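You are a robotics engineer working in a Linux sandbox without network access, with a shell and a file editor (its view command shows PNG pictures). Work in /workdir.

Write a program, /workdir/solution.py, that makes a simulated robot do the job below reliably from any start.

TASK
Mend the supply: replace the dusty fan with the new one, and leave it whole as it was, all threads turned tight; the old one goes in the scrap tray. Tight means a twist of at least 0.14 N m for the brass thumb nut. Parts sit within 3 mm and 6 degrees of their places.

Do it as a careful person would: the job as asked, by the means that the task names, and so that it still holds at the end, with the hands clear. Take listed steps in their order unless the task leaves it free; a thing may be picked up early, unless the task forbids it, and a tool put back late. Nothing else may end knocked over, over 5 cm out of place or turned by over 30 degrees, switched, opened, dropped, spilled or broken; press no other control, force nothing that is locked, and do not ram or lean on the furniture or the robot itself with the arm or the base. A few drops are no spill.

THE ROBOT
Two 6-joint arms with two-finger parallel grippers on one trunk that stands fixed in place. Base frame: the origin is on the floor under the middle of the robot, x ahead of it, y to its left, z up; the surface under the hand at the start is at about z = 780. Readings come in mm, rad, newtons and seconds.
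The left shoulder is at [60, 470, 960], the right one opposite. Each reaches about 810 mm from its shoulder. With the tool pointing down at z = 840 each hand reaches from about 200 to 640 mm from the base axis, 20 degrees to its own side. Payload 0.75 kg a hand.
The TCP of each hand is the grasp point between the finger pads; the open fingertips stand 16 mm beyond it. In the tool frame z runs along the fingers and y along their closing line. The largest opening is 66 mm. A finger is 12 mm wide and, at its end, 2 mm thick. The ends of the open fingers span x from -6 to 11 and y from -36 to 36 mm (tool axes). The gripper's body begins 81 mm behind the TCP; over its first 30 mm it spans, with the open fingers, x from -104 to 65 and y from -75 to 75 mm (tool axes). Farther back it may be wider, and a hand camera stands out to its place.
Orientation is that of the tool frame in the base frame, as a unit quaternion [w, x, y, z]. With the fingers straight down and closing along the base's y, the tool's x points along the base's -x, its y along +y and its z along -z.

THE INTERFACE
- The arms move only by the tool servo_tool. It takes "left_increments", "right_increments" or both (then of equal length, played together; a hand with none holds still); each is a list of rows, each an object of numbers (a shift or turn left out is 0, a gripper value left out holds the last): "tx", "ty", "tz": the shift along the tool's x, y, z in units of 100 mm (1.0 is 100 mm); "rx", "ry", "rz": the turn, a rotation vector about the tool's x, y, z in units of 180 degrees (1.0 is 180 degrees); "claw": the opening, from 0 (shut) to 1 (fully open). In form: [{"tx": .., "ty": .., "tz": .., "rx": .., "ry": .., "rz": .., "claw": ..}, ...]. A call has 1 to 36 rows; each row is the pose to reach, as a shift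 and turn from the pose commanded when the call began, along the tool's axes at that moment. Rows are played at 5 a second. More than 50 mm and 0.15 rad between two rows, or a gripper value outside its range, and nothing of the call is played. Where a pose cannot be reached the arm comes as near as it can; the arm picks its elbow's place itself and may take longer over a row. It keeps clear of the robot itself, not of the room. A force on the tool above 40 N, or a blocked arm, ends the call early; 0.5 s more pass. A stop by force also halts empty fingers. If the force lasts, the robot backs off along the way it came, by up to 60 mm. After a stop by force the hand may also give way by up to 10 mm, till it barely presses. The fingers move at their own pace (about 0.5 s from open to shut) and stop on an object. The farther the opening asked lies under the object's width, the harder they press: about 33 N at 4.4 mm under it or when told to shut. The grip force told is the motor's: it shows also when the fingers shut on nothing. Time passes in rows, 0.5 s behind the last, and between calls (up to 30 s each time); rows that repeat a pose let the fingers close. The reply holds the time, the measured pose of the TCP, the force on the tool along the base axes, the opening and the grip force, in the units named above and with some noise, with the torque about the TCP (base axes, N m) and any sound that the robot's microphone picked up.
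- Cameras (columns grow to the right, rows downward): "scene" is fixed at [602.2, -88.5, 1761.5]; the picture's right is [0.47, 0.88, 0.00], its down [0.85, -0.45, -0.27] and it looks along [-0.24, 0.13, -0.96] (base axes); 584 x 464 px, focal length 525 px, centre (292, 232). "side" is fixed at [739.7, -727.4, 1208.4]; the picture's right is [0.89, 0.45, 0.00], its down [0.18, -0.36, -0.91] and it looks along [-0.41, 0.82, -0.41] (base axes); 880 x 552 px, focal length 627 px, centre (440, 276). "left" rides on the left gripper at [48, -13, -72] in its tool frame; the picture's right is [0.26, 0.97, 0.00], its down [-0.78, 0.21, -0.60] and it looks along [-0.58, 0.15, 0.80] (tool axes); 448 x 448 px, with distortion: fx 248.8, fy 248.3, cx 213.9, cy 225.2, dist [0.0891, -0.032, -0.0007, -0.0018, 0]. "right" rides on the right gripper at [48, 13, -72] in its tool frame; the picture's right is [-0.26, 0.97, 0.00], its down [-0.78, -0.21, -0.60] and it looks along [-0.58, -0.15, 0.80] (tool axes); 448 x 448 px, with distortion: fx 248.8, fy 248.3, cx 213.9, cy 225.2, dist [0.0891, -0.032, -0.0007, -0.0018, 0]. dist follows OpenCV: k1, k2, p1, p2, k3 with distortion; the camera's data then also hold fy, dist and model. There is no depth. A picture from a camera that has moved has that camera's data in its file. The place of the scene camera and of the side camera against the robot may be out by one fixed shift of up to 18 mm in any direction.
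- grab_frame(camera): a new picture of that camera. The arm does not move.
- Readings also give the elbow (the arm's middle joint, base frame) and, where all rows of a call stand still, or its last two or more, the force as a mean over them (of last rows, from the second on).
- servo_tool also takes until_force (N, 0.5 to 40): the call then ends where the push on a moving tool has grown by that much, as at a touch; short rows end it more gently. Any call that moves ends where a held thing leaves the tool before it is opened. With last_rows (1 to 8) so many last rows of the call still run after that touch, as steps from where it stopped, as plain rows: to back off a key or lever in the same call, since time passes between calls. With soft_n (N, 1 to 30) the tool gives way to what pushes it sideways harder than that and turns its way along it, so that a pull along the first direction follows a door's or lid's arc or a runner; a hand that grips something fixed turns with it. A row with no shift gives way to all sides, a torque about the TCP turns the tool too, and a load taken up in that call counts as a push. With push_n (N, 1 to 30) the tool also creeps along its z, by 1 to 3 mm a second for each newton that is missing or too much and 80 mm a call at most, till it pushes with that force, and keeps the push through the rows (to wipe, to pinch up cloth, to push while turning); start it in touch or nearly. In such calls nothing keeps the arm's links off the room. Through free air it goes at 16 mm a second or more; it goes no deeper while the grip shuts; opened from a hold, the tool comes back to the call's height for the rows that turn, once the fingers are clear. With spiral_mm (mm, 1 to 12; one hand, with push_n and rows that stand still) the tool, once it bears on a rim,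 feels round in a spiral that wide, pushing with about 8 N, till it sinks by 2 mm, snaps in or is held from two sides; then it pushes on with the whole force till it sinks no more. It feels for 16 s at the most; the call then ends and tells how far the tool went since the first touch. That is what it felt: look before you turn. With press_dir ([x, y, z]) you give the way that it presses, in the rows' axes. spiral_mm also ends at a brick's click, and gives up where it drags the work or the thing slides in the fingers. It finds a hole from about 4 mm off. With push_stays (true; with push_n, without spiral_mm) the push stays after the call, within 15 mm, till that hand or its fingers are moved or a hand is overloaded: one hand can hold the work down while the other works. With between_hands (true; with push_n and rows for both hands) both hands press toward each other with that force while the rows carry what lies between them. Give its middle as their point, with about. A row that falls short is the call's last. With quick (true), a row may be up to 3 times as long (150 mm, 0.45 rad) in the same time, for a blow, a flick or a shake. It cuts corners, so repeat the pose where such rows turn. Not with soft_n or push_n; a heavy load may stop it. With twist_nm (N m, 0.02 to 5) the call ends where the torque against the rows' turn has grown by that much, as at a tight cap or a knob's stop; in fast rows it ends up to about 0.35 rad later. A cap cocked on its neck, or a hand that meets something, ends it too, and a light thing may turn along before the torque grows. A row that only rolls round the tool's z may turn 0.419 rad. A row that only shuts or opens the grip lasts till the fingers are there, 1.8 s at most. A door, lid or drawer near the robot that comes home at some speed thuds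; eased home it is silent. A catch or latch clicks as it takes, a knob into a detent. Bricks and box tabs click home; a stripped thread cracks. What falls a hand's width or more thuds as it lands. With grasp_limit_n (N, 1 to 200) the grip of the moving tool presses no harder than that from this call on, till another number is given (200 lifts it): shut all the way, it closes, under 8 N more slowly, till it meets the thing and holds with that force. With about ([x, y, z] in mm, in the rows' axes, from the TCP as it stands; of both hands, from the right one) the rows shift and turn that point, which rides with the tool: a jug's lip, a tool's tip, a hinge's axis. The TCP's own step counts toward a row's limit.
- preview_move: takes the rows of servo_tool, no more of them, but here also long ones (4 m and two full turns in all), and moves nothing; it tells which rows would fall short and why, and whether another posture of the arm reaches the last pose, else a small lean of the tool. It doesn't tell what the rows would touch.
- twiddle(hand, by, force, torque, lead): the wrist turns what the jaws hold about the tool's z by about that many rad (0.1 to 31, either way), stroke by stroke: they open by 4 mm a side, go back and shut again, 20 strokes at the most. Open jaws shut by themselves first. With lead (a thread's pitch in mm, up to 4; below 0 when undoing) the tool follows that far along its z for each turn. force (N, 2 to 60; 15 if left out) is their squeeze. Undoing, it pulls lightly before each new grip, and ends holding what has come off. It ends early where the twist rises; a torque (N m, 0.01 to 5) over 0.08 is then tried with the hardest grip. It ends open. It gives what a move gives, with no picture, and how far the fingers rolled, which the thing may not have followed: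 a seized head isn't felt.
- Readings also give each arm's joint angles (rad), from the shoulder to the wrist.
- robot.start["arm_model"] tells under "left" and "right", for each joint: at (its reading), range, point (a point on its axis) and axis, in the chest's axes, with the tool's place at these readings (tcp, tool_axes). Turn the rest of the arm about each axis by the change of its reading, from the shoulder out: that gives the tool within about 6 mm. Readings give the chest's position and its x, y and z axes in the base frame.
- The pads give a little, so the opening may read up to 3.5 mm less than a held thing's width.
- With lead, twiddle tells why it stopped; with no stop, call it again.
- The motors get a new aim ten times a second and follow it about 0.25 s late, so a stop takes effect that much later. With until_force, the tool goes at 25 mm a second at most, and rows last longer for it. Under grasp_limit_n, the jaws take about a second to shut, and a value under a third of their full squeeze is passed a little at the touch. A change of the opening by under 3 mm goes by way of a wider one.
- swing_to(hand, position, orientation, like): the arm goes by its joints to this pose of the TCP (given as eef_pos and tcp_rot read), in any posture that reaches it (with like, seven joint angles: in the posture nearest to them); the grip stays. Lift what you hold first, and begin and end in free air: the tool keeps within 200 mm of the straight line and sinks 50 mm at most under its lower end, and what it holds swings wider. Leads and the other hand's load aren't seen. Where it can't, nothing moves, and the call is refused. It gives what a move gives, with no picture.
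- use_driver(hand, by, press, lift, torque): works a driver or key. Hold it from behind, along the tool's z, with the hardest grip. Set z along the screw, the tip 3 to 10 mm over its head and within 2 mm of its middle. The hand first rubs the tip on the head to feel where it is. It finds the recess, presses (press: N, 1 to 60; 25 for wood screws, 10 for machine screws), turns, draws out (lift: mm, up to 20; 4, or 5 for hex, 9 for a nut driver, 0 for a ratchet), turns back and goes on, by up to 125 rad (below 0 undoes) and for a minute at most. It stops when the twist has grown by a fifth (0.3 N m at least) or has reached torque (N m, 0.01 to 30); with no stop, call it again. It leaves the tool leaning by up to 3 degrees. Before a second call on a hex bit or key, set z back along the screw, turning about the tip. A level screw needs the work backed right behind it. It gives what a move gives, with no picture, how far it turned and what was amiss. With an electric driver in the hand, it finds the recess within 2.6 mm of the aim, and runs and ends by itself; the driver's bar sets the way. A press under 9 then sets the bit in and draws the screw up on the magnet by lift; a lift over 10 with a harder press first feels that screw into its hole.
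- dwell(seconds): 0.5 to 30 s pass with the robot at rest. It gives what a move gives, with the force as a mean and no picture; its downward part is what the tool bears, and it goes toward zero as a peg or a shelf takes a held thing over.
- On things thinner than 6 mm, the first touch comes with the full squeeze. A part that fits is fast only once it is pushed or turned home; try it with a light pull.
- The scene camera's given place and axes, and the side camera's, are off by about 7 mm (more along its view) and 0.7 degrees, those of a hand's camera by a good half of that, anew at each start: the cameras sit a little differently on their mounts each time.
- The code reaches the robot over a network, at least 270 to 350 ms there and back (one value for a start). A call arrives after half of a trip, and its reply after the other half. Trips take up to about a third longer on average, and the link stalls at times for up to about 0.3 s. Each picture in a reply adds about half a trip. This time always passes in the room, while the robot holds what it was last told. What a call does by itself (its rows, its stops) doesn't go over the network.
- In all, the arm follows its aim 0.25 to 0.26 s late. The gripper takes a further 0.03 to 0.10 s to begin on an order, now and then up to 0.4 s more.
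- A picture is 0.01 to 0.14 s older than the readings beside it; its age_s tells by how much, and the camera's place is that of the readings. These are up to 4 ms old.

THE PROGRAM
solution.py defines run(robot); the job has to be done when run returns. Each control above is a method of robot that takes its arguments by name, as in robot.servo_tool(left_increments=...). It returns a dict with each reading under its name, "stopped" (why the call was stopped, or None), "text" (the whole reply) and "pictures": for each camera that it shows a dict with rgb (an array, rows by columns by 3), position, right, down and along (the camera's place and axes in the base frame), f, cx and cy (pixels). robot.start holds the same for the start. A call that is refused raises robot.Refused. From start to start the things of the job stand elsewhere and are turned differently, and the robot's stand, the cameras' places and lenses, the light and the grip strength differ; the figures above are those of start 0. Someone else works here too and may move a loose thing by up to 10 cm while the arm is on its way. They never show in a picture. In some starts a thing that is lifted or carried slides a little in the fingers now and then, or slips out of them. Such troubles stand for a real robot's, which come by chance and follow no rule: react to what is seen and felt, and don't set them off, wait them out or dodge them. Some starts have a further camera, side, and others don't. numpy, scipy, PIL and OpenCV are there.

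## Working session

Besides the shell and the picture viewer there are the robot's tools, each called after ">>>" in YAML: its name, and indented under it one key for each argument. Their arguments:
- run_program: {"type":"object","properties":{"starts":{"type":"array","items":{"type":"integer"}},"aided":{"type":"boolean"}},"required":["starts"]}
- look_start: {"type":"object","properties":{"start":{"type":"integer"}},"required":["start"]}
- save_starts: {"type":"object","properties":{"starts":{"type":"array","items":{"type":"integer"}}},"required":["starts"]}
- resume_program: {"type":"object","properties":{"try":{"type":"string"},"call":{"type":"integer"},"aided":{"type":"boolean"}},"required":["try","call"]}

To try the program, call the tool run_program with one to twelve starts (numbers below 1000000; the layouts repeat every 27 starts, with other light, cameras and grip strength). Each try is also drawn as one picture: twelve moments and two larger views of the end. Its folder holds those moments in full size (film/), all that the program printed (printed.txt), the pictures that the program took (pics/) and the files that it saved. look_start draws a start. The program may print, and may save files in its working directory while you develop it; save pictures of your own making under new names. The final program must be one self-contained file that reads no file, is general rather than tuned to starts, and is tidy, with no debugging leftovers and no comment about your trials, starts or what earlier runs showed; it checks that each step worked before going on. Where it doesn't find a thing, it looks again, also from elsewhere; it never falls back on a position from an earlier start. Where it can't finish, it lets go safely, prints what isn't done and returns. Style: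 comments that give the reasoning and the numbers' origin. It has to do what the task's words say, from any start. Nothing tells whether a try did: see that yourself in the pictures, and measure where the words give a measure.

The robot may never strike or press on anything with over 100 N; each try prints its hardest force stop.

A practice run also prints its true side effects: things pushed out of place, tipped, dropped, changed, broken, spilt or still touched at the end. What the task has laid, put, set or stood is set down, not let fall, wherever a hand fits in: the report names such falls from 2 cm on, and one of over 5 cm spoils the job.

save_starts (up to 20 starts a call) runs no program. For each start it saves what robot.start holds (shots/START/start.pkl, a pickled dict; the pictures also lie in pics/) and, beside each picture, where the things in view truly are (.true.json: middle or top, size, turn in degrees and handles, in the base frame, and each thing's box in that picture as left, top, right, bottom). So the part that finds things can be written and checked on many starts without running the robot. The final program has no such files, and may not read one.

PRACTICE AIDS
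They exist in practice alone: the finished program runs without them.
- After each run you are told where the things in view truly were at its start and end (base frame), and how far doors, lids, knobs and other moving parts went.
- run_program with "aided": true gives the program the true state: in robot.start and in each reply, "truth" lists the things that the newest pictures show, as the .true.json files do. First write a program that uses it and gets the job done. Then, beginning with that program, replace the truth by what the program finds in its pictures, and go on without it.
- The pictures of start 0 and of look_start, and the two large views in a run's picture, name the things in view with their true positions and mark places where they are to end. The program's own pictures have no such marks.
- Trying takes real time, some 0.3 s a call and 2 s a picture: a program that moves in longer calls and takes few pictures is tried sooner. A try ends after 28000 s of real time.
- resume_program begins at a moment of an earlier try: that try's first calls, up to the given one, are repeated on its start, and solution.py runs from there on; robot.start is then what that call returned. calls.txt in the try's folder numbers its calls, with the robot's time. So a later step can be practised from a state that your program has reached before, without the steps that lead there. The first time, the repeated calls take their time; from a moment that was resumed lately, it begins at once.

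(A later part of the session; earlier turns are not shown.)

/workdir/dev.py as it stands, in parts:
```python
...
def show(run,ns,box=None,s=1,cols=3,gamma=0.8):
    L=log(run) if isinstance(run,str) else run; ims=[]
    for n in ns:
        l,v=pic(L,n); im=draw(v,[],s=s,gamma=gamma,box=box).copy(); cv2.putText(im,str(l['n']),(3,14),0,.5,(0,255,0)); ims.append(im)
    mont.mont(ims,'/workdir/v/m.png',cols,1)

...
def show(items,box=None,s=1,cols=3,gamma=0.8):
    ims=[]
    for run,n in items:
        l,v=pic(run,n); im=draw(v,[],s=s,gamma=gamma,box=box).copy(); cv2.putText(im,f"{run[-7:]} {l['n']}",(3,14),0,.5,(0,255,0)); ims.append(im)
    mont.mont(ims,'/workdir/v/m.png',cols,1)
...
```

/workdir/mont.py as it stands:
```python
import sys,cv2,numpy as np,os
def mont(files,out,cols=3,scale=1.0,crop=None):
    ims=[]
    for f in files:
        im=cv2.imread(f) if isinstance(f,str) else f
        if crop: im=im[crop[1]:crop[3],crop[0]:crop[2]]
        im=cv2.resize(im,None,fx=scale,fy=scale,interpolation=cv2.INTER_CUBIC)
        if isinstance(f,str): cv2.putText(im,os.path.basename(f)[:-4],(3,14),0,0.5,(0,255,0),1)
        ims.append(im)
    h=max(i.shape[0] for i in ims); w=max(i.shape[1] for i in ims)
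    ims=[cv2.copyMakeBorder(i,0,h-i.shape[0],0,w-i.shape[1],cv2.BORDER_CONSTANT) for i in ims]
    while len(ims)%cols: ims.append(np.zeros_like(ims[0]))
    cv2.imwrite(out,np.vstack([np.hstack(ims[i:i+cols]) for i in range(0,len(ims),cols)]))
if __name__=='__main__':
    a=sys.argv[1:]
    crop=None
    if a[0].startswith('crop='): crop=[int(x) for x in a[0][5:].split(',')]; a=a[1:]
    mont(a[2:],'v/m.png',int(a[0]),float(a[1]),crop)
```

```bash
cd /workdir && cat > t130.py <<'E'
from dev import *
items=[('036_start194',445),('037_start209',383),('038_start212',349),('039_start224',350),('039_start232',407),('042_start261',470)]
show(items,box=(114,40,314,240),s=2,cols=3,gamma=0.9)
E
python3 t130.py; grep -n "def nut_edges" -A28 src/c_models.py; cat src/b_edges.py | sed -n 60,200p
```

```text
102:def nut_edges(eye, held=False):
103-    """The outline of a thumb nut's head, and its hole, as seen from the point eye.
104-
105-    The knurled head has a mean radius of 9.7 mm and stands on a collar of 4 mm.  From nearly
106-    straight above, the wall is a mere sliver, and the top's rim is the outline all round."""
107-    edges = Edges().circle("outline", (0, 0, NUT_HEIGHT - 0.4), 9.7, ANY, 64, 0.45)
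108-    if norm(eye[:2]) > 0.25 * eye[2]:
109-        near, low = unit([eye[0], eye[1], 0]), Edges().circle("outline", (0, 0, 4.0), 9.7, ANY, 64, 0.45)
110-        edges = edges.where(edges.across @ near < 0.2).joined(low.where(low.across @ near > 0.3), np.eye(4), "outline")
111-    if held:        # light then comes through the hole, and it hardly shows
112-        return edges.circle("outline", (0, 0, NUT_HEIGHT), 2.1, ANY, 16, 0.5)
113-    return edges.circle("holes", (0, 0, NUT_HEIGHT), 2.1, LIGHTER, 24, 0.4)
114-
115-
116-def tray_edges(eye):
117-    return outline(eye, TRAY_HALF, TRAY_HEIGHT, -REDDER, 5, 10)
118-
119-
120-OPENING = Edges().circle("top", (0, 0, 0), 22.35, LIGHTER, 56)     # the dark disc in the bare seat
121-
122-
123-def finger_edges(gap):
124-    """The three edges that outline each fingertip, in the tool's frame, as the hand cameras show them."""
125-    edges = Edges()
126-    for side in (-1, 1):
127-        def point(x, y, z):
128-            return np.array([x, side * (gap / 2 + y), z])
129-        edges.line("tip", point(7.3, 0.0, 15.4), point(-0.5, -0.15, 15.0), (0, 0, 1), LIGHTER, 0.8)
130-        edges.line("back", point(-2.17, 0.0, 12.95), point(-13.87, 3.2, -21.05), (-1, 0, 0), LIGHTER, 1.8)
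LIGHTER = np.ones(3) / np.sqrt(3)
BLUER = unit([-1, 0, 1])
REDDER = unit([0.5, -1, 0])


class Edges:
    """Points on a thing's edges.  Each has the edge's direction, its normal, its contrast, and the
    mm by which the picture's edge may differ from it (rough)."""

    def __init__(self):
        self.points, self.along, self.across, self.contrast = (np.zeros((0, 3)) for _ in range(4))
        self.group, self.rough = np.zeros(0, "U8"), np.zeros(0)

    def add(self, group, points, along, across, contrast, rough=0.0):
        for name, new in (("points", points), ("along", along), ("across", across), ("contrast", contrast)):
            setattr(self, name, np.vstack([getattr(self, name), np.broadcast_to(new, points.shape)]))
        self.group = np.append(self.group, [group] * len(points))
        self.rough = np.append(self.rough, np.broadcast_to(rough, len(points)))
        return self

    def line(self, group, a, b, across, contrast, step, rough=0.0):
        a, b = np.asarray(a, float), np.asarray(b, float)
        count = max(1, round(norm(b - a) / step))
        part = (np.arange(count)[:, None] + 0.5) / count
        return self.add(group, a + part * (b - a), unit(b - a), across, contrast, rough)

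    def circle(self, group, centre, radius, contrast, count, rough=0.3):
        angle = (np.arange(count) + 0.5) * 2 * np.pi / count
        out = np.stack([np.cos(angle), np.sin(angle), 0 * angle], 1)
        return self.add(group, centre + radius * out, np.cross([0, 0, 1], out), out, contrast, rough)

    def rectangle(self, group, centre, half_x, half_y, contrast, step, corner):
        """Four sides that leave out so many mm at each corner, where they are rounded."""
        x, y = np.eye(3)[:2]
        for out, along, far, half in ((x, y, half_x, half_y), (y, x, half_y, half_x)):
            for side in (-1, 1):
                middle = centre + side * far * out
                self.line(group, middle - (half - corner) * along, middle + (half - corner) * along,
                          side * out, contrast, step, 0.3)
        return self

    def where(self, keep):
        part = Edges()
        for name in vars(part):
            setattr(part, name, getattr(self, name)[keep])
        return part

    def joined(self, other, T, group):
        """These edges with those of another thing that lies at T."""
        R = T[:3, :3].T
        return self.where(slice(None)).add(group, apply(T, other.points), other.along @ R, other.across @ R,
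                                           other.contrast, other.rough)

    def in_picture(self, view, T):
        """Pixels and unit normals in the picture, for the thing at T in the camera's frame."""
        points = apply(T, self.points)
        pixels = view.project(points)
        along = unit(view.project(points + 0.1 * self.along @ T[:3, :3].T) - pixels)
        across = view.project(points + 0.1 * self.across @ T[:3, :3].T) - pixels
        normals = along[:, ::-1] * [1, -1]
        return pixels, normals * np.where(np.sum(normals * across, 1) < 0, -1, 1)[:, None]

    def visible(self, view, T, hidden=None):
        return self.where(view.shows(view.project(apply(T, self.points)), hidden, 3))


def edge_strength(view, edges, pixels, normals, offsets):
    """How well the picture shows each edge, at some offsets (px) along the edge's normal.

    The step in colour is taken over 1.5 px, about the lenses' blur, as a mean over 3 px of the edge."""
    along = normals[:, ::-1] * [1, -1]
    grid = (pixels[:, None, None, None] + offsets[:, None, None, None] * normals[:, None, None, None]
            + np.array([-0.75, 0.75])[:, None, None] * normals[:, None, None, None]
            + np.array([-1.0, 0, 1])[:, None] * along[:, None, None, None])
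    colours = view.sample(grid)
    step = colours[:, :, 1].mean(2) - colours[:, :, 0].mean(2)
    drift = colours[:, :, :, 2].mean(2) - colours[:, :, :, 0].mean(2)
    signed = np.einsum("nsc,nc->ns", step, edges.contrast)
    strength = np.where(edges.contrast.any(1)[:, None], signed, np.linalg.norm(step, axis=2))
    # An edge that runs across the expected one, such as the wood's grain, counts for less.
    return strength - 0.5 * np.linalg.norm(drift, axis=2), strength


def match_edges(view, edges, T, reach, least=0.02):
    """For each point the best edge within reach (px): its pixel, the normal, and if there is one.

    A step under least is the camera's grain.  A parabola through the peak places the edge between pixels."""
    pixels, normals = edges.in_picture(view, T)
    reach = np.broadcast_to(reach, len(pixels))[:, None]
    most = int(2 * reach.max()) + 1
    offsets = np.arange(-most, most + 1) / 2
    quality, strength = edge_strength(view, edges, pixels, normals, offsets)
    before, middle, after = strength[:, :-2], strength[:, 1:-1], strength[:, 2:]
    peaks = (middle >= before) & (middle > after) & (quality[:, 1:-1] > least) & (np.abs(offsets[1:-1]) <= reach)
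    score = np.where(peaks, quality[:, 1:-1] / (1 + (offsets[1:-1] / reach) ** 2), 0)
    best = score.argmax(1)
    a, b, c = (v[np.arange(len(best)), best] for v in (before, middle, after))
    offset = offsets[1:-1][best] + 0.25 * (a - c) / np.minimum(a - 2 * b + c, -1e-6)
    return pixels + offset[:, None] * normals, normals, score.max(1) > 0


class Fit:
    """A fitted pose in the camera's frame, with what speaks for it."""

    def __init__(self, T, edges, agrees):
        self.T, self.edges, self.agrees = T, edges, agrees
        self.score = 0.0        # from 0 to 1; set by whoever knows which edges matter
        self.count = int(agrees.sum())

    def marks(self):
        """For each group of edges that shows, the part of its points that lie on an edge in the picture."""
        groups = {group: self.agrees[self.edges.group == group] for group in np.unique(self.edges.group)}
        return {group: float(agrees.mean()) for group, agrees in groups.items() if len(agrees) >= 5}


def fit_edges(view, edges, T, sigma, hidden=None, reaches=(4, 3, 2, 1.5), prior=None):
    """Moves the pose T till the edges lie on those in the picture.

    sigma (six numbers, mm and degrees, in the thing's own axes) is how far the pose may be from
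    the prior; it holds the directions that the visible edges leave open.  The edges are sought
    anew within each of the reaches (px), and four Gauss-Newton steps follow each time."""
    prior = T if prior is None else prior
    weight = 1 / (np.asarray(sigma, float) * [1, 1, 1, np.pi / 180, np.pi / 180, np.pi / 180]) ** 2
    nudges = [from_small(v) for v in np.eye(6) * 1e-4]
    for reach in reaches:
        seen = edges.visible(view, T, hidden)
        if len(seen.points) < 8:
            return Fit(T, seen, np.zeros(len(seen.points), bool))
        rough = seen.rough * view.f[0] / np.maximum(apply(T, seen.points)[:, 2], 50)
        targets, normals, found = match_edges(view, seen, T, reach + rough)

        def misses(candidate):
            return np.sum((view.project(apply(candidate, seen.points)) - targets) * normals, 1)

        for _ in range(4):
            miss = misses(T)
            slopes = np.stack([misses(T @ nudge) - miss for nudge in nudges], 1) / 1e-4
            # Neighbouring points share their errors, so each counts as good to 1 px at best.
            trust = found / (1 + (miss / (0.3 * reach + rough / 2)) ** 2) / (1 + 3 * rough ** 2)
            information = slopes.T @ (trust[:, None] * slopes) + np.diag(weight)
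            T = T @ from_small(-np.linalg.solve(information,
```

View /workdir/v/m.png

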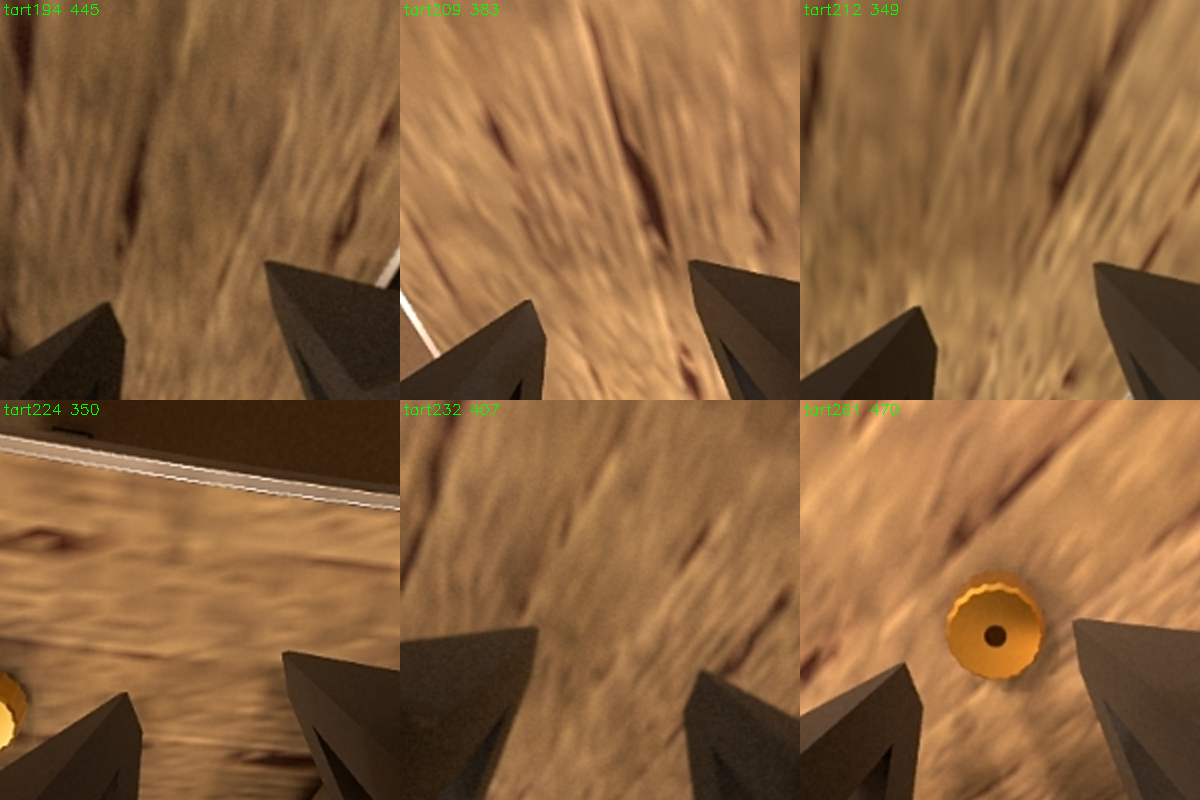

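```bash
cd /workdir && md5sum solution.py solution_045.py
```

```text
67d1bf7fb8aea6c17369683da1f05cc3  solution.py
67d1bf7fb8aea6c17369683da1f05cc3  solution_045.py
```

>>> run_program:
  starts: [283,284,285,286,287,288,289,290,291,292,293,294]

```text
start 283: the program ran to its end; ended at 1016 s after 539 calls; force stops 0; side effects: none; picture: runs/046_start283/film.png
truly, at the start (base frame, mm): power supply middle [329.0, -46.0, 822.0], turned -119.0 degrees; new fan middle [520.0, 168.0, 790.0], turned -30.0 degrees; fan guard middle [317.0, -68.0, 853.0], turned -119.0 degrees; brass thumb nut middle [309.0, -41.0, 864.0], turned -119.0 degrees; brass thumb nut middle [324.0, -95.0, 864.0], turned -119.0 degrees; dusty fan middle [317.0, -68.0, 840.0], turned -119.0 degrees; scrap top [516.0, -75.0, 784.0], turned -48.0 degrees; scrap tray middle [516.0, -75.0, 794.0], turned -48.0 degrees
truly, at the end (base frame, mm): power supply middle [326.0, -50.0, 822.0], turned -119.0 degrees; new fan middle [313.0, -71.0, 840.0], turned -119.0 degrees; fan guard middle [313.0, -71.0, 853.0], turned -119.0 degrees; brass thumb nut middle [306.0, -44.0, 864.0], turned -37.0 degrees; brass thumb nut middle [322.0, -99.0, 864.0], turned -161.0 degrees; dusty fan middle [516.0, -74.0, 794.0], turned -48.0 degrees; scrap top [516.0, -75.0, 784.0], turned -48.0 degrees
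truly, parts that move: test key slides from 0 (shut) to 2 (open) mm: -0 at the start, -0 to -0 on the way, -0 at the end
The supply is mended.

start 284: the program ran to its end; ended at 938 s after 529 calls; force stops 0; side effects: none; picture: runs/046_start284/film.png
truly, at the start (base frame, mm): power supply middle [421.0, -10.0, 822.0], turned -66.0 degrees; new fan middle [440.0, 197.0, 790.0], turned 109.0 degrees; fan guard middle [431.0, -33.0, 853.0], turned -66.0 degrees; brass thumb nut middle [405.0, -23.0, 864.0], turned -66.0 degrees; brass thumb nut middle [458.0, -43.0, 864.0], turned -66.0 degrees; dusty fan middle [431.0, -33.0, 840.0], turned -66.0 degrees; scrap top [390.0, -239.0, 784.0], turned -127.0 degrees; scrap tray middle [390.0, -239.0, 794.0], turned -127.0 degrees
truly, at the end (base frame, mm): power supply middle [407.0, -30.0, 822.0], turned -68.0 degrees; new fan middle [416.0, -52.0, 840.0], turned -68.0 degrees; fan guard middle [417.0, -52.0, 853.0], turned -68.0 degrees; brass thumb nut middle [390.0, -42.0, 864.0], turned 155.0 degrees; brass thumb nut middle [442.0, -64.0, 864.0], turned 155.0 degrees; dusty fan middle [390.0, -239.0, 794.0], turned 53.0 degrees; scrap top [390.0, -238.0, 784.0], turned -127.0 degrees; scrap tray middle [390.0, -238.0, 794.0], turned -127.0 degrees
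truly, parts that move: test key slides from 0 (shut) to 2 (open) mm: -0 at the start, -0 to -0 on the way, -0 at the end; node 4 power button slides from 0 (shut) to 1 (open) mm: -0 at the start, -0 to -0 on the way, -0 at the end
The supply is mended.

start 285: the program ran to its end; ended at 1010 s after 530 calls; force stops 0; side effects: none; picture: runs/046_start285/film.png
truly, at the start (base frame, mm): power supply middle [382.0, -55.0, 822.0], turned -14.0 degrees; new fan middle [327.0, 103.0, 790.0], turned 166.0 degrees; fan guard middle [406.0, -61.0, 853.0], turned -14.0 degrees; brass thumb nut middle [382.0, -76.0, 864.0], turned -14.0 degrees; brass thumb nut middle [431.0, -46.0, 864.0], turned -14.0 degrees; dusty fan middle [406.0, -61.0, 840.0], turned -14.0 degrees; scrap top [355.0, -258.0, 784.0], turned -105.0 degrees; scrap tray middle [355.0, -258.0, 794.0], turned -105.0 degrees
truly, at the end (base frame, mm): power supply middle [382.0, -63.0, 822.0], turned -20.0 degrees; new fan middle [405.0, -72.0, 840.0], turned -20.0 degrees; fan guard middle [406.0, -72.0, 853.0], turned -20.0 degrees; brass thumb nut middle [380.0, -84.0, 864.0], turned -73.0 degrees; brass thumb nut middle [432.0, -60.0, 864.0], turned -132.0 degrees; dusty fan middle [354.0, -257.0, 794.0], turned 74.0 degrees; scrap top [355.0, -258.0, 784.0], turned -105.0 degrees; scrap tray middle [355.0, -258.0, 794.0], turned -105.0 degrees
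The supply is mended.

start 286: the program ran to its end; ended at 1021 s after 562 calls; force stops 0; side effects: none; picture: runs/046_start286/film.png
truly, at the start (base frame, mm): power supply middle [441.0, 69.0, 822.0], turned -171.0 degrees; new fan middle [557.0, -38.0, 790.0], turned -12.0 degrees; fan guard middle [416.0, 64.0, 853.0], turned -171.0 degrees; brass thumb nut middle [432.0, 87.0, 864.0], turned -171.0 degrees; brass thumb nut middle [400.0, 41.0, 864.0], turned -171.0 degrees; dusty fan middle [416.0, 64.0, 840.0], turned -171.0 degrees; scrap top [494.0, -187.0, 784.0], turned 34.0 degrees; scrap tray middle [494.0, -187.0, 794.0], turned 34.0 degrees
truly, at the end (base frame, mm): power supply middle [433.0, 77.0, 822.0], turned -174.0 degrees; new fan middle [408.0, 75.0, 840.0], turned -174.0 degrees; fan guard middle [408.0, 74.0, 853.0], turned -174.0 degrees; brass thumb nut middle [426.0, 96.0, 864.0], turned -33.0 degrees; brass thumb nut middle [390.0, 52.0, 864.0], turned -136.0 degrees; dusty fan middle [495.0, -188.0, 794.0], turned 34.0 degrees; scrap top [494.0, -186.0, 784.0], turned 34.0 degrees; scrap tray middle [494.0, -186.0, 794.0], turned 34.0 degrees
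truly, parts that move: node 4 power button slides from 0 (shut) to 1 (open) mm: -0 at the start, -0 to -0 on the way, -0 at the end
The supply is mended.

start 287: the program ran to its end; ended at 979 s after 521 calls; force stops 0; side effects: none; picture: runs/046_start287/film.png
truly, at the start (base frame, mm): power supply middle [498.0, -120.0, 822.0], turned -137.0 degrees; new fan middle [498.0, 56.0, 790.0], turned -30.0 degrees; fan guard middle [479.0, -138.0, 853.0], turned -137.0 degrees; brass thumb nut middle [480.0, -109.0, 864.0], turned -137.0 degrees; brass thumb nut middle [479.0, -166.0, 864.0], turned -137.0 degrees; dusty fan middle [479.0, -138.0, 840.0], turned -137.0 degrees; scrap top [429.0, -316.0, 784.0], turned -95.0 degrees; scrap tray middle [429.0, -316.0, 794.0], turned -95.0 degrees
truly, at the end (base frame, mm): power supply middle [495.0, -120.0, 822.0], turned -136.0 degrees; new fan middle [478.0, -137.0, 840.0], turned -136.0 degrees; fan guard middle [478.0, -137.0, 853.0], turned -136.0 degrees; brass thumb nut middle [478.0, -109.0, 864.0], turned -106.0 degrees; brass thumb nut middle [477.0, -166.0, 864.0], turned 172.0 degrees; dusty fan middle [427.0, -317.0, 794.0], turned 85.0 degrees; scrap top [429.0, -316.0, 784.0], turned -95.0 degrees; scrap tray middle [429.0, -316.0, 794.0], turned -95.0 degrees
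truly, parts that move: test key slides from 0 (shut) to 2 (open) mm: -0 at the start, -0 to -0 on the way, -0 at the end
Trouble at 'put on the far nut': the thumb nut is not to be seen.
The supply is mended.

start 288: the program ran to its end; ended at 885 s after 471 calls; force stops 0; side effects: none; picture: runs/046_start288/film.png
truly, at the start (base frame, mm): power supply middle [377.0, -158.0, 822.0], turned -21.0 degrees; new fan middle [516.0, -30.0, 790.0], turned -113.0 degrees; fan guard middle [401.0, -167.0, 853.0], turned -21.0 degrees; brass thumb nut middle [375.0, -178.0, 864.0], turned -21.0 degrees; brass thumb nut middle [427.0, -156.0, 864.0], turned -21.0 degrees; dusty fan middle [401.0, -167.0, 840.0], turned -21.0 degrees; scrap top [393.0, -346.0, 784.0], turned -61.0 degrees; scrap tray middle [393.0, -346.0, 794.0], turned -61.0 degrees
truly, at the end (base frame, mm): power supply middle [376.0, -168.0, 822.0], turned -29.0 degrees; new fan middle [398.0, -180.0, 840.0], turned -29.0 degrees; fan guard middle [397.0, -181.0, 853.0], turned -29.0 degrees; brass thumb nut middle [371.0, -188.0, 864.0], turned 85.0 degrees; brass thumb nut middle [425.0, -173.0, 864.0], turned -177.0 degrees; dusty fan middle [391.0, -344.0, 794.0], turned -151.0 degrees; scrap top [394.0, -346.0, 784.0], turned -61.0 degrees; scrap tray middle [394.0, -346.0, 794.0], turned -61.0 degrees
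The supply is mended.

start 289: the program ran to its end; ended at 1094 s after 573 calls; force stops 0; side effects: none; picture: runs/046_start289/film.png
truly, at the start (base frame, mm): power supply middle [440.0, -107.0, 822.0], turned -56.0 degrees; new fan middle [477.0, 167.0, 790.0], turned -139.0 degrees; fan guard middle [454.0, -128.0, 853.0], turned -56.0 degrees; brass thumb nut middle [426.0, -122.0, 864.0], turned -56.0 degrees; brass thumb nut middle [481.0, -133.0, 864.0], turned -56.0 degrees; dusty fan middle [454.0, -128.0, 840.0], turned -56.0 degrees; scrap top [646.0, -79.0, 784.0], turned 49.0 degrees; scrap tray middle [646.0, -79.0, 794.0], turned 49.0 degrees
truly, at the end (base frame, mm): power supply middle [435.0, -115.0, 822.0], turned -61.0 degrees; new fan middle [447.0, -137.0, 840.0], turned -61.0 degrees; fan guard middle [447.0, -137.0, 853.0], turned -61.0 degrees; brass thumb nut middle [420.0, -129.0, 864.0], turned -142.0 degrees; brass thumb nut middle [475.0, -144.0, 864.0], turned 73.0 degrees; dusty fan middle [647.0, -73.0, 794.0], turned 50.0 degrees; scrap top [646.0, -79.0, 784.0], turned 49.0 degrees
truly, parts that move: test key slides from 0 (shut) to 2 (open) mm: -0 at the start, -0 to -0 on the way, -0 at the end
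The supply is mended.

start 290: the program ran to its end; ended at 911 s after 493 calls; force stops 1, the hardest at 40 N; side effects: none; picture: runs/046_start290/film.png
truly, at the start (base frame, mm): power supply middle [335.0, -3.0, 822.0], turned -122.0 degrees; new fan middle [505.0, -61.0, 790.0], turned -72.0 degrees; fan guard middle [322.0, -24.0, 853.0], turned -122.0 degrees; brass thumb nut middle [316.0, 4.0, 864.0], turned -122.0 degrees; brass thumb nut middle [328.0, -52.0, 864.0], turned -122.0 degrees; dusty fan middle [322.0, -24.0, 840.0], turned -122.0 degrees; scrap top [511.0, 58.0, 784.0], turned 177.0 degrees; scrap tray middle [511.0, 58.0, 794.0], turned 177.0 degrees
truly, at the end (base frame, mm): power supply middle [328.0, -10.0, 822.0], turned -120.0 degrees; new fan middle [316.0, -32.0, 840.0], turned -120.0 degrees; fan guard middle [315.0, -32.0, 853.0], turned -120.0 degrees; brass thumb nut middle [308.0, -4.0, 864.0], turned -71.0 degrees; brass thumb nut middle [323.0, -59.0, 864.0], turned 147.0 degrees; dusty fan middle [506.0, 51.0, 794.0], turned 154.0 degrees; scrap top [511.0, 58.0, 784.0], turned 177.0 degrees
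The supply is mended.

start 291: the program ran to its end; ended at 1033 s after 575 calls; force stops 0; side effects: none; picture: runs/046_start291/film.png
truly, at the start (base frame, mm): power supply middle [412.0, 66.0, 822.0], turned -138.0 degrees; new fan middle [502.0, 297.0, 790.0], turned -175.0 degrees; fan guard middle [394.0, 50.0, 853.0], turned -138.0 degrees; brass thumb nut middle [395.0, 78.0, 864.0], turned -138.0 degrees; brass thumb nut middle [392.0, 21.0, 864.0], turned -138.0 degrees; dusty fan middle [394.0, 50.0, 840.0], turned -138.0 degrees; scrap top [421.0, -167.0, 784.0], turned -77.0 degrees; scrap tray middle [421.0, -167.0, 794.0], turned -77.0 degrees
truly, at the end (base frame, mm): power supply middle [404.0, 71.0, 822.0], turned -147.0 degrees; new fan middle [383.0, 57.0, 840.0], turned -147.0 degrees; fan guard middle [383.0, 58.0, 853.0], turned -147.0 degrees; brass thumb nut middle [389.0, 85.0, 864.0], turned 73.0 degrees; brass thumb nut middle [377.0, 30.0, 864.0], turned -28.0 degrees; dusty fan middle [422.0, -168.0, 794.0], turned 103.0 degrees; scrap top [421.0, -167.0, 784.0], turned -77.0 degrees; scrap tray middle [421.0, -167.0, 794.0], turned -77.0 degrees
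The supply is mended.

start 292: the program ran to its end; ended at 1005 s after 536 calls; force stops 0; side effects: none; picture: runs/046_start292/film.png
truly, at the start (base frame, mm): power supply middle [344.0, -24.0, 822.0], turned -67.0 degrees; new fan middle [566.0, 144.0, 790.0], turned -153.0 degrees; fan guard middle [354.0, -47.0, 853.0], turned -67.0 degrees; brass thumb nut middle [328.0, -36.0, 864.0], turned -67.0 degrees; brass thumb nut middle [380.0, -58.0, 864.0], turned -67.0 degrees; dusty fan middle [354.0, -47.0, 840.0], turned -67.0 degrees; scrap top [497.0, -9.0, 784.0], turned -78.0 degrees; scrap tray middle [497.0, -9.0, 794.0], turned -78.0 degrees
truly, at the end (base frame, mm): power supply middle [343.0, -25.0, 822.0], turned -67.0 degrees; new fan middle [352.0, -48.0, 840.0], turned -67.0 degrees; fan guard middle [353.0, -47.0, 853.0], turned -67.0 degrees; brass thumb nut middle [326.0, -37.0, 864.0], turned 165.0 degrees; brass thumb nut middle [379.0, -58.0, 864.0], turned 153.0 degrees; dusty fan middle [502.0, -11.0, 794.0], turned 58.0 degrees; scrap top [497.0, -9.0, 784.0], turned -78.0 degrees
truly, parts that move: test key slides from 0 (shut) to 2 (open) mm: -0 at the start, -0 to -0 on the way, -0 at the end
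The supply is mended.

start 293: the program ran to its end; ended at 1002 s after 555 calls; force stops 0; side effects: none; picture: runs/046_start293/film.png
truly, at the start (base frame, mm): power supply middle [406.0, -12.0, 822.0], turned -156.0 degrees; new fan middle [374.0, 299.0, 790.0], turned 115.0 degrees; fan guard middle [383.0, -22.0, 853.0], turned -156.0 degrees; brass thumb nut middle [394.0, 4.0, 864.0], turned -156.0 degrees; brass thumb nut middle [373.0, -48.0, 864.0], turned -156.0 degrees; dusty fan middle [383.0, -22.0, 840.0], turned -156.0 degrees; scrap top [436.0, -190.0, 784.0], turned -123.0 degrees; scrap tray middle [436.0, -190.0, 794.0], turned -123.0 degrees
truly, at the end (base frame, mm): power supply middle [389.0, -29.0, 822.0], turned -151.0 degrees; new fan middle [367.0, -40.0, 840.0], turned -151.0 degrees; fan guard middle [367.0, -41.0, 853.0], turned -150.0 degrees; brass thumb nut middle [375.0, -14.0, 864.0], turned -101.0 degrees; brass thumb nut middle [360.0, -68.0, 864.0], turned 72.0 degrees; dusty fan middle [435.0, -191.0, 794.0], turned 57.0 degrees; scrap top [436.0, -190.0, 784.0], turned -123.0 degrees; scrap tray middle [436.0, -190.0, 794.0], turned -123.0 degrees
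truly, parts that move: test key slides from 0 (shut) to 2 (open) mm: -0 at the start, -0 to -0 on the way, -0 at the end
The supply is mended.

start 294: the program ran to its end; ended at 1026 s after 538 calls; force stops 0; side effects: none; picture: runs/046_start294/film.png
truly, at the start (base frame, mm): power supply middle [459.0, -188.0, 822.0], turned -110.0 degrees; new fan middle [563.0, 1.0, 790.0], turned -47.0 degrees; fan guard middle [451.0, -211.0, 853.0], turned -110.0 degrees; brass thumb nut middle [439.0, -186.0, 864.0], turned -110.0 degrees; brass thumb nut middle [463.0, -237.0, 864.0], turned -110.0 degrees; dusty fan middle [451.0, -211.0, 840.0], turned -110.0 degrees; scrap top [616.0, -222.0, 784.0], turned 77.0 degrees; scrap tray middle [616.0, -222.0, 794.0], turned 77.0 degrees
truly, at the end (base frame, mm): power supply middle [451.0, -191.0, 822.0], turned -110.0 degrees; new fan middle [442.0, -215.0, 840.0], turned -110.0 degrees; fan guard middle [442.0, -215.0, 853.0], turned -110.0 degrees; brass thumb nut middle [431.0, -189.0, 864.0], turned -139.0 degrees; brass thumb nut middle [455.0, -240.0, 864.0], turned -152.0 degrees; dusty fan middle [618.0, -221.0, 794.0], turned 77.0 degrees; scrap top [616.0, -222.0, 784.0], turned 77.0 degrees; scrap tray middle [616.0, -222.0, 794.0], turned 77.0 degrees
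truly, parts that move: test key slides from 0 (shut) to 2 (open) mm: -0 at the start, -0 to -0 on the way, -0 at the end
The supply is mended.
```

```bash
cd /workdir
grep -v -E "s (servo_tool|grab_frame)$" runs/046_start290/calls.txt | head -40; cat src/g_arm.py
```

```text
1 1.9 s swing_to
2 4.1 s swing_to
127 259.6 s swing_to
461 842.9 s swing_to
492 906.9 s swing_to

# ---------------------------------------------------------------------------------------------
# One arm: moving it, and knowing where its tool truly is
# ---------------------------------------------------------------------------------------------

class Trouble(Exception):
    """A step did not work, and the job cannot go on as planned."""


class Unseen(Trouble):
    """A thing does not show where it was looked for."""

    def __init__(self, name):
        super().__init__(f"the {name} is not to be seen")


class Slipped(Trouble):
    """What a hand held has left its jaws."""

    def __init__(self, arm):
        super().__init__(f"the {arm.held.kind.name} slipped out of the {arm.side} hand")
        self.arm = arm


DOWN = pose(np.diag([-1.0, 1.0, -1.0]))     # the tool over a level frame, fingers down
TIP = 15.2                                  # from the TCP to the fingers' ends
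TICK = 2 * np.pi / 4096                     # the step in which the joints are read
MOST_ROLL = 3.03                            # the last joint's range, less its friction
LEAST_SLACK = 12.0                          # an arm that is stretched further has no say over its reach

# How far the aim must lead each joint before it turns, downwards and upwards in its angle: its
# friction and, at the shoulder and the elbow, the arm's weight.  These change with posture and
# load, so they are learnt on the way, by up to LEAD_ROOM.
LEAD = np.array([[-2.5, -35, -12, -3, -4, -3], [2.5, -5, -4, 3, 3, 3]]) / 1000
LEAD_ROOM = np.array([6, 40, 0, 16, 16, 10]) / 1000


class Arm:
    """There are three poses of the tool: the aim that it was given, what the joints read, and the
    true one, which is the reading corrected by what the hand camera has shown."""

    def __init__(self, robot, side, latest):
        self.robot, self.side = robot, side
        self.latest = latest                    # the newest readings; both arms share them
        chest = pose(np.array(latest["chest axes"]).T, latest["chest position"])
        self.chain = Chain(latest["arm_model"][side], chest)
        self.aim = self.read
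        self.lead, self.lead_before_stop = LEAD.copy(), None
        self.sag, self.tilt = 0.0, np.zeros(3)  # from the read pose to the true one, in the waist's axes
        self.mount = inv(nominal_mount(side))   # the tool in the camera's frame
        self.mount_share = 0.0                  # how much of the fingers' outline speaks for that
        self.held, self.hold = None, None       # the part in the jaws, and its pose in the tool's frame

    def reading(self, name):
        return np.array(self.latest[f"{self.side}_{name}"], float)

    @property
    def read(self):
        w, x, y, z = self.reading("tcp_rot")
        return pose(Rotation.from_quat([x, y, z, w]).as_matrix(), self.reading("eef_pos"))

    @property
    def joints(self):
        return self.reading("joint angles")[self.chain.used]

    @property
    def gap(self):
        return float(self.reading("finger_gap"))

    def waist(self, T):
        way = T[:3, 3] - self.chain.shoulder
        return rot((0, 0, np.arctan2(way[1], way[0])))

    def error(self, T):
        """From the read pose to the true one, near T.  It comes from the joints, so it turns with the waist."""
        return np.concatenate([(0, 0, self.sag), self.waist(T) @ self.tilt])

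    @property
    def tool(self):
        return moved(self.read, self.error(self.read))

    @property
    def camera(self):
        return self.tool @ inv(self.mount)

    def as_read(self, T):
        return moved(T, -self.error(T))

    def call(self, control, **arguments):
        try:
            reply = getattr(self.robot, control)(**arguments)
        except self.robot.Refused as refusal:
            raise Trouble(f"{control} was refused: {refusal}") from None
        self.latest.update(reply)
        return reply

    def play(self, aims, gap=None, **options):
        """Plays the poses as rows.  Gives why they did not all run, or None.

        A row may be 50 mm and 0.15 rad long, or 0.419 rad if it only rolls; a call has 36 at most."""
        poses = []
        for aim in aims:
            before = poses[-1] if poses else self.aim
            step = small(inv(before) @ aim)
            rolls = norm(step[:5]) < 1e-3
            count = int(max(norm(step[:3]) / 49, norm(step[3:]) / (0.415 if rolls else 0.148))) + 1
            poses += [before @ from_small(step * k / count) for k in range(1, count + 1)]
        for first in range(0, len(poses), 36):
            batch = poses[first:first + 36]
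            claw = {} if gap is None else {"claw": gap / FULL_GAP}
            steps = [small(inv(self.aim) @ aim) / np.repeat([100, np.pi], 3) for aim in batch]
            rows = [dict(zip(("tx", "ty", "tz", "rx", "ry", "rz"), step.tolist()), **claw) for step in steps]
            reply = self.call("servo_tool", **{f"{self.side}_increments": rows}, **options)
            stop = reply["stopped"] or ("out of reach" if "out of reach" in reply["text"] else None)
            self.aim = self.read if stop else batch[-1]
            if stop:    # the robot now takes the shoulder's sag into its own aim, till the next swing
                if self.lead_before_stop is None:
                    self.lead_before_stop = self.lead.copy()
                self.lead[:, 1] -= self.lead[:, 1].mean() + 0.003
            # The pads give by up to 3.5 mm; jaws that shut further have lost their part.
            if self.held and self.gap < 2 * self.held.kind.half[0] - 6:
                raise Slipped(self)
            if stop:
                return stop
        return None

    @property
    def roll_sign(self):
        return float(np.sign(self.chain.axes[5] @ self.chain.tool[:3, 2]))

    @property
    def aims(self):
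        """The angles that the joints are told to take."""
        aims = self.chain.inverse(self.aim, self.joints)
        return self.joints if aims is None else aims

    def pose_for(self, aims):
        """The aim for some joint angles, kept just inside their ranges so that no row falls short."""
        aims = np.clip(aims, self.chain.range[:, 0] + 0.004, self.chain.range[:, 1] - 0.004)
        aims[2] = max(aims[2], self.chain.straight + 0.05)
        return self.chain.forward(aims)[0]

    def with_shoulder(self, lead):
        """The present aim, but with the shoulder's leading its angle by so much (rad)."""
        aims = self.aims
        aims[1] = self.joints[1] + lead
        return self.pose_for(aims)

    @property
    def resting(self):
        """An aim under which the arm stays where it is."""
        return self.with_shoulder(self.lead[:, 1].mean())

    def bearing(self, extra=0.0):
        """An aim under which the tool just begins to sink; each extra mrad presses with some 1.5 N."""
        return self.with_shoulder(self.lead[1, 1] + extra)

    def relax(self):
        """Takes the aim back to where the joints are, so that the hand does not spring when it lets go."""
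        self.play([self.pose_for(self.joints + self.lead.mean(0))] * 3)

    def follow(self, path, gap=None, free=True):
        """Runs through joint angles, each aim leading its joint in the way that it has to turn.

        The shoulder goes on creeping while its aim leads, so its lead is taken back at the end.
        A move through free air shows how good the leads were."""
        start = q = self.joints
        leads, ways, rows = self.aims - q, np.zeros(6), []
        moving = np.ptp([q] + path, axis=0) > TICK / 2
        for angles in path:
            ways = np.where(moving & (np.abs(angles - q) > 1e-5), np.sign(angles - q), ways)
            leads = np.select([ways < 0, ways > 0], self.lead, leads)
            q = angles
            rows.append(self.pose_for(q + leads))
        leads[1] = self.lead[:, 1].mean()
        stop = self.play(rows + rows[-1:] * 2 + [self.pose_for(q + leads)], gap)
        if free and not stop:
            self.learn(ways, q - self.joints, stuck=np.abs(self.joints - start) < TICK / 2)
        return stop

    def learn(self, ways, short, stuck):
        """Changes the leads of the joints that turned these ways and ended short by so much.

        A joint sticks and slips, so only about half of a miss is believed; less of it goes to the
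        lead for the other way.  A joint that did not start at all needs 3 ticks more at least."""
        # The elbow's miss moves the tool as half of it at the shoulder and half at the wrist would.
        short[[1, 4]] += short[2] / 2
        short = np.where(stuck, ways * np.maximum(1.5 * np.abs(short), 3 * TICK), short)
        short = np.clip(short, -0.02, 0.02) * np.abs(ways)
        self.lead += short * np.where([ways < 0, ways > 0], 0.55, [0.2, 0.45, 0, 0.3, 0.2, 0.2])
        self.lead = np.clip(self.lead, LEAD - LEAD_ROOM, LEAD + LEAD_ROOM)

    def leaned(self, T):
        """The true pose T, leaning about its TCP no more than it takes to bring it within reach."""
        for _ in range(5):
            short = LEAST_SLACK - self.chain.slack(self.as_read(T))
            if short > 0:
                axis = np.cross(T[:3, 2], unit(self.chain.wrist(T) - self.chain.shoulder))
                T = pose(rot(axis / (axis @ axis) * short / self.chain.hand_length) @ T[:3, :3], T[:3, 3])
        return T

    def way(self, goal, step):
        """Joint angles that lead to a pose in steps of at most so many mm, easing in and out.

        The wrist goes in a straight line, which stays within reach if both ends do, and the hand
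        rolls whichever way keeps its last joint within range.  Gives how far that joint should
        turn ahead, and the angles.  With the easing, the longest step is 1.25 of the mean."""
        q = self.joints
        start, wrist = self.chain.forward(q)[0], self.chain.wrist
        swing = np.cross(start[:3, 2], goal[:3, 2])
        swing = unit(swing) * np.arctan2(norm(swing), start[:3, 2] @ goal[:3, 2])
        travel = max(norm(goal[:3, 3] - start[:3, 3]), norm(wrist(goal) - wrist(start)))
        roll = rotvec((rot(swing) @ start[:3, :3]).T @ goal[:3, :3])[2]
        count = int(np.ceil(1.25 * max(travel / step, norm(swing) / 0.1, min(abs(roll), 0.8) / 0.12, 0.1)))
        parts = np.arange(1, count + 1) / count
        parts -= 0.25 * np.sin(2 * np.pi * parts) / (2 * np.pi)
        path = []
        for t in parts:
            R = rot(swing * t) @ start[:3, :3]
            point = wrist(start) + t * (wrist(goal) - wrist(start)) + self.chain.hand_length * R[:, 2]
            q = self.chain.inverse(pose(R, point), q)
            if q is None:
                raise Trouble(f"the {self.side} hand cannot reach {goal[:3, 3].round()}")
            path.append(q)
        roll = np.clip(wrap(q[5] + self.roll_sign * roll), -MOST_ROLL, MOST_ROLL) - q[5]
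        # Rows that only roll may be three times as fast, so most of a long roll comes first.
        ahead = np.sign(roll) * max(abs(roll) - 0.1 * count, 0)
        ahead = ahead if abs(ahead) > 0.5 else 0.0
        ahead = np.clip(self.joints[5] + ahead, -MOST_ROLL, MOST_ROLL) - self.joints[5] if ahead else 0.0
        return ahead, [q + np.eye(6)[5] * (ahead + t * (roll - ahead)) for q, t in zip(path, parts)]

    def move(self, goal, gap=None, step=35, free=True):
        """To a true pose, as near as the soft joints get at one go (2 to 3 mm), by step mm in a row.
        free says that the way is through free air, so that a stop means trouble."""
        target = self.as_read(self.leaned(goal))
        ahead, path = self.way(target, step)
        stop = None
        if ahead:
            stop = self.play(self.roll_rows(self.resting, ahead * self.roll_sign), gap)
            path = self.way(target, step)[1]
        stop = stop or self.follow(path, gap, free)
        if stop and free:
            raise Trouble(f"the {self.side} hand was stopped: {stop}")

    def raise_by(self, height, step, free=True):
        self.move(shift(0, 0, height) @ self.tool, step=step, free=free)

    def tap(self, down):
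        """Lowers (or lifts) the tool by a few mm with the shoulder alone; gives how far it went."""
        change, before = np.zeros(6), self.read[2, 3]
        change[1] = -down / self.chain.forward(self.joints)[1][2, 1]
        self.follow([self.joints + change], free=False)
        return before - self.read[2, 3]

    def correct(self, d, height):
        """Moves the tool by a small difference, with as few joints as will do; a miss in z that is
        under height is left as it is.

        Every joint that turns stops up to 1 mm off at the tool.  The waist and the wrist's pitch
        are the finest, and the shoulder alone moves the tool almost straight up or down; the price
        is a third of a degree of tilt for each mm along the arm."""
        jacobian = self.chain.forward(self.joints)[1]
        joints = [0, 4, 5] + ([1] if abs(d[2]) > height else [])
        rows = [0, 1, 5] + ([2] if abs(d[2]) > height else [])
        change = np.zeros(6)
        change[joints] = np.linalg.solve(jacobian[np.ix_(rows, joints)], d[rows])
        self.follow([self.joints + change])

    @staticmethod
    def roll_rows(start, angle):
        count = int(np.ceil(abs(angle) / 0.41))
        return [start @ flat(0, 0, 0, angle * k / count) for k in range(1, count + 1)]

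    @property
    def roll(self):
        """The last joint's angle; it grows as a nut is screwed in."""
        return self.joints[5] * self.roll_sign

    def roll_to(self, roll, start, gap):
        """Sets the jaws at the aim start, and then turns the last joint alone."""
        rows = self.roll_rows(start, roll - self.roll)
        stop = self.play([start] * 2 + rows + rows[-1:], gap)
        if stop:
            raise Trouble(f"the {self.side} hand was stopped: {stop}")

    def twist(self, angle, step, torque):
        """Rolls by an angle in steps, with the hardest grip, or till the twist has grown by the
        torque (N m); gives whether it has."""
        self.set_gap(0)
        start = self.bearing()
        self.play([start] * 2)
        rows = [start @ flat(0, 0, 0, turn) for turn in np.linspace(0, angle, int(angle / step) + 2)]
        return self.play(rows[1:], twist_nm=torque) is not None

    def touch_down(self, depth):
        """Taps downwards by so many mm, or till two taps in a row find the way blocked; gives how
        many mm were left.  A tap under 4 mm may not get the shoulder going; one of 7 mm presses
        with 20 N at the most."""
        lowest, blocked = self.read[2, 3] - depth, 0
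        while self.read[2, 3] > lowest + 1 and blocked < 2:
            blocked = blocked + 1 if self.tap(np.clip(self.read[2, 3] - lowest, 5, 7)) < 1.2 else 0
        return self.read[2, 3] - lowest

    def set_gap(self, gap):
        """Three rows and the half second behind them give the jaws time for their whole way."""
        self.play([self.resting] * 3, gap)

    def grip(self, part, place):
        """Shuts the jaws on a part that lies at this place.  They centre it and square it up, and
        their opening then reads about 1 mm under its width; up to 4 over it if it stays askew."""
        hold = inv(self.tool) @ (self.in_line(place) if part.kind.round else place)
        self.set_gap(0)
        if abs(self.gap - 2 * part.kind.half[0]) > 5:
            self.set_gap(part.kind.opening)
            raise Trouble(f"the {self.side} hand missed the {part.kind.name}")
        across = hold[:3, np.abs(hold[1, :2]).argmax()]
        middle = apply(hold, (0, 0, part.kind.pads)) * [1, 0, 1]
        R = rot(np.cross(across, [0, np.sign(across[1]), 0])) @ hold[:3, :3]
        self.held, self.hold = part, pose(R, middle) @ shift(0, 0, -part.kind.pads)

    def let_go(self, gap):
        self.held = None
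        self.set_gap(gap)

    def in_line(self, T):
        """The level pose at T's position that is turned as the hand is."""
        return flat(*T[:3, 3], np.arctan2(-self.tool[0, 1], self.tool[1, 1]))

    def swing(self, q):
        """To some joint angles by the robot's own joint move, after which the aim is known exactly."""
        lead = self.lead if self.lead_before_stop is None else self.lead_before_stop
        self.lead_before_stop = None
        aim, like = self.pose_for(q + lead.mean(0)), np.zeros(7)
        like[self.chain.used] = q
        x, y, z, w = Rotation.from_matrix(aim[:3, :3]).as_quat()
        self.call("swing_to", hand=self.side, position=aim[:3, 3].tolist(), orientation=[w, x, y, z],
                  like=like.tolist())
        self.aim, self.lead = aim, lead

    def picture(self):
        """A new picture.  While the fingers have not been seen well, it also serves to calibrate."""
        view = View(self.robot.grab_frame(camera=self.side)["pictures"][self.side])
        if self.mount_share < 0.97 and self.gap > FULL_GAP - 3:
            self.calibrate(view)
        return view

    def calibrate(self, view):
        """Finds the tool in the camera's frame from the outline of the open fingers.  The camera
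        sits up to 12 mm off its described place along its view, and 10 mm across."""
        edges, nominal = finger_edges(self.gap), inv(nominal_mount(self.side))
        depths = [shift(0, 0, depth) @ nominal for depth in range(-12, 13, 3)]
        found = Chart(view, shift(*nominal[:3, 3]), 100).search(edges, depths, 10, 5)
        for rough in [self.mount] + found:
            fit = fit_edges(view, edges, rough, (5, 5, 5, 0.3, 0.3, 0.3), reaches=(10, 6, 3, 2, 1.5), prior=nominal)
            share = fit.count / len(edges.points)
            if share > max(self.mount_share, 0.8):
                self.mount, self.mount_share = fit.T, share

    def fingers(self):
        return [apply(self.mount, solid) for solid in finger_solids(self.gap) + finger_roots(self.gap)]

    def in_front(self):
        """What hides the things beyond the hand from its camera."""
        held = [apply(self.mount @ self.hold, self.held.kind.solid(1.5))] if self.held else []
        return self.fingers() + held

    def level_by(self, T):
        """Learns how far the hand leans from its readings, from a level thing at T in the camera's frame."""
        levelling = self.waist(self.read).T @ np.cross((self.camera @ T)[:3, 2], [0, 0, 1])
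        self.tilt = rotvec(rot(levelling) @ rot(self.tilt))

    def gauge_by(self, T, height):
        """Learns how far the hand hangs under its readings, from a thing at T of known height."""
        self.sag = np.clip(self.sag + height - (self.camera @ T)[2, 3], -12, 12)

    def sees(self, T, height):
        """The place of a level thing that is seen at T: where the line of sight meets its known height."""
        eye, seen = self.camera[:3, 3], self.camera @ T
        sight = seen[:3, 3] - eye
        return flat(*(eye + sight * (height - eye[2]) / sight[2]), yaw_of(seen))
```

View /workdir/runs/046_start290/film.png

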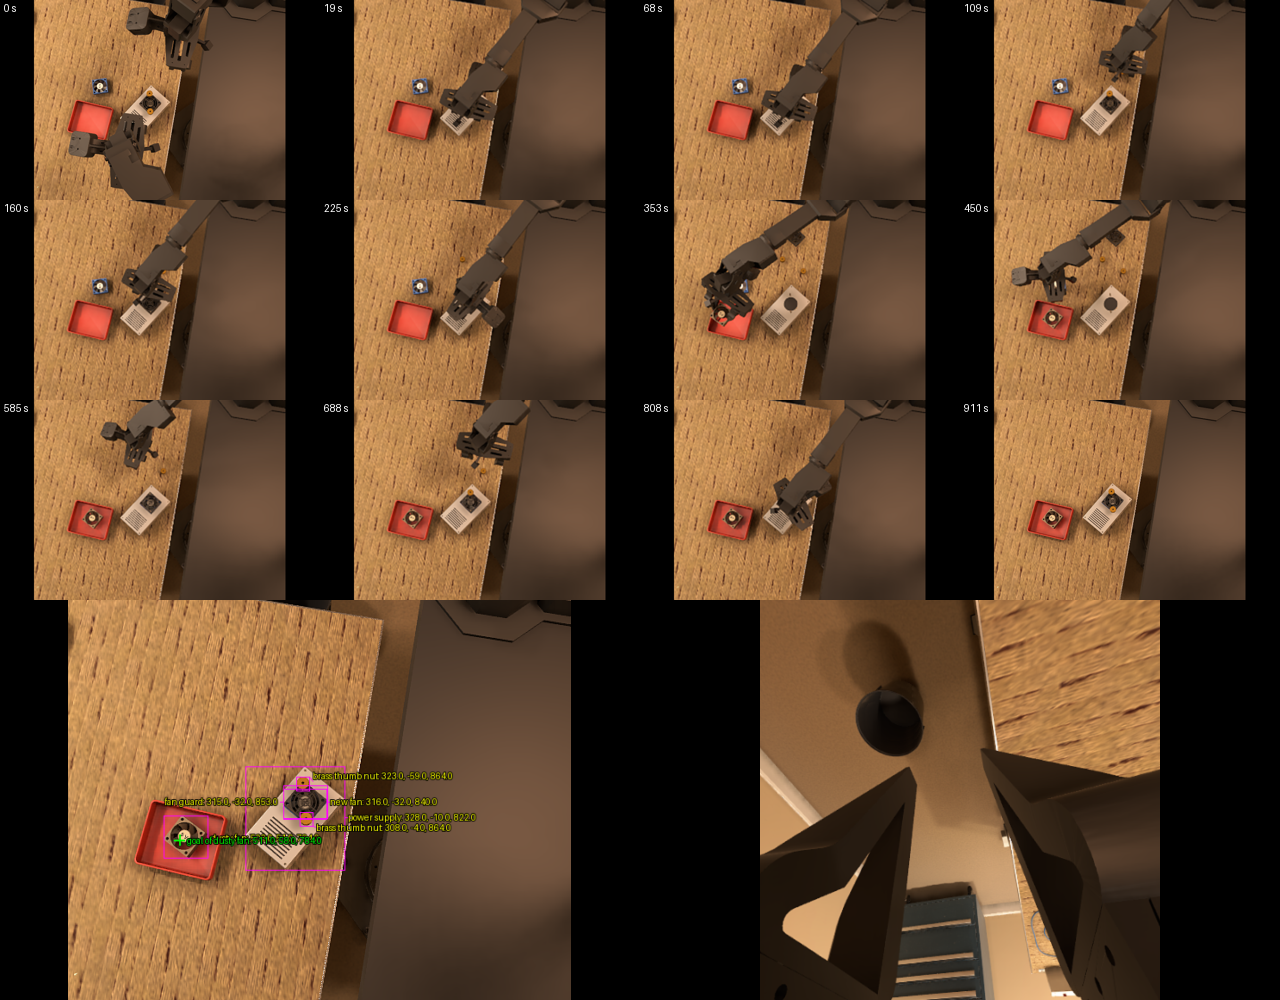

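```bash
cd /workdir && sed -n 104,128p runs/046_start290/calls.txt | tr '\n' ';' | sed 's/servo_tool/s/g; s/grab_frame/G/g'; ls runs/046_start290/pics | grep png | awk -F_ '$1>=104 && $1<=130' | tr '\n' ' '; python3 mont.py 3 0.8 $(ls runs/046_start290/pics/*.png | awk -F/ '{split($NF,a,"_"); if (a[1]>=108 && a[1]<=127) print}' | tail -6)
```

```text
104 224.8 s s;105 225.1 s G;106 226.9 s s;107 227.2 s G;108 228.8 s s;109 229.1 s G;110 231.7 s s;111 232.0 s G;112 234.6 s s;113 234.9 s G;114 235.4 s G;115 237.8 s s;116 241.0 s s;117 243.6 s s;118 243.9 s G;119 247.1 s s;120 248.7 s s;121 250.3 s s;122 251.9 s s;123 252.9 s s;124 255.3 s s;125 255.6 s G;126 258.6 s s;127 259.6 s swing_to;128 263.0 s s;106_right.png 110_right.png 118_right.png 122_right.png 124_right.png 126_right.png 128_right.png 
```

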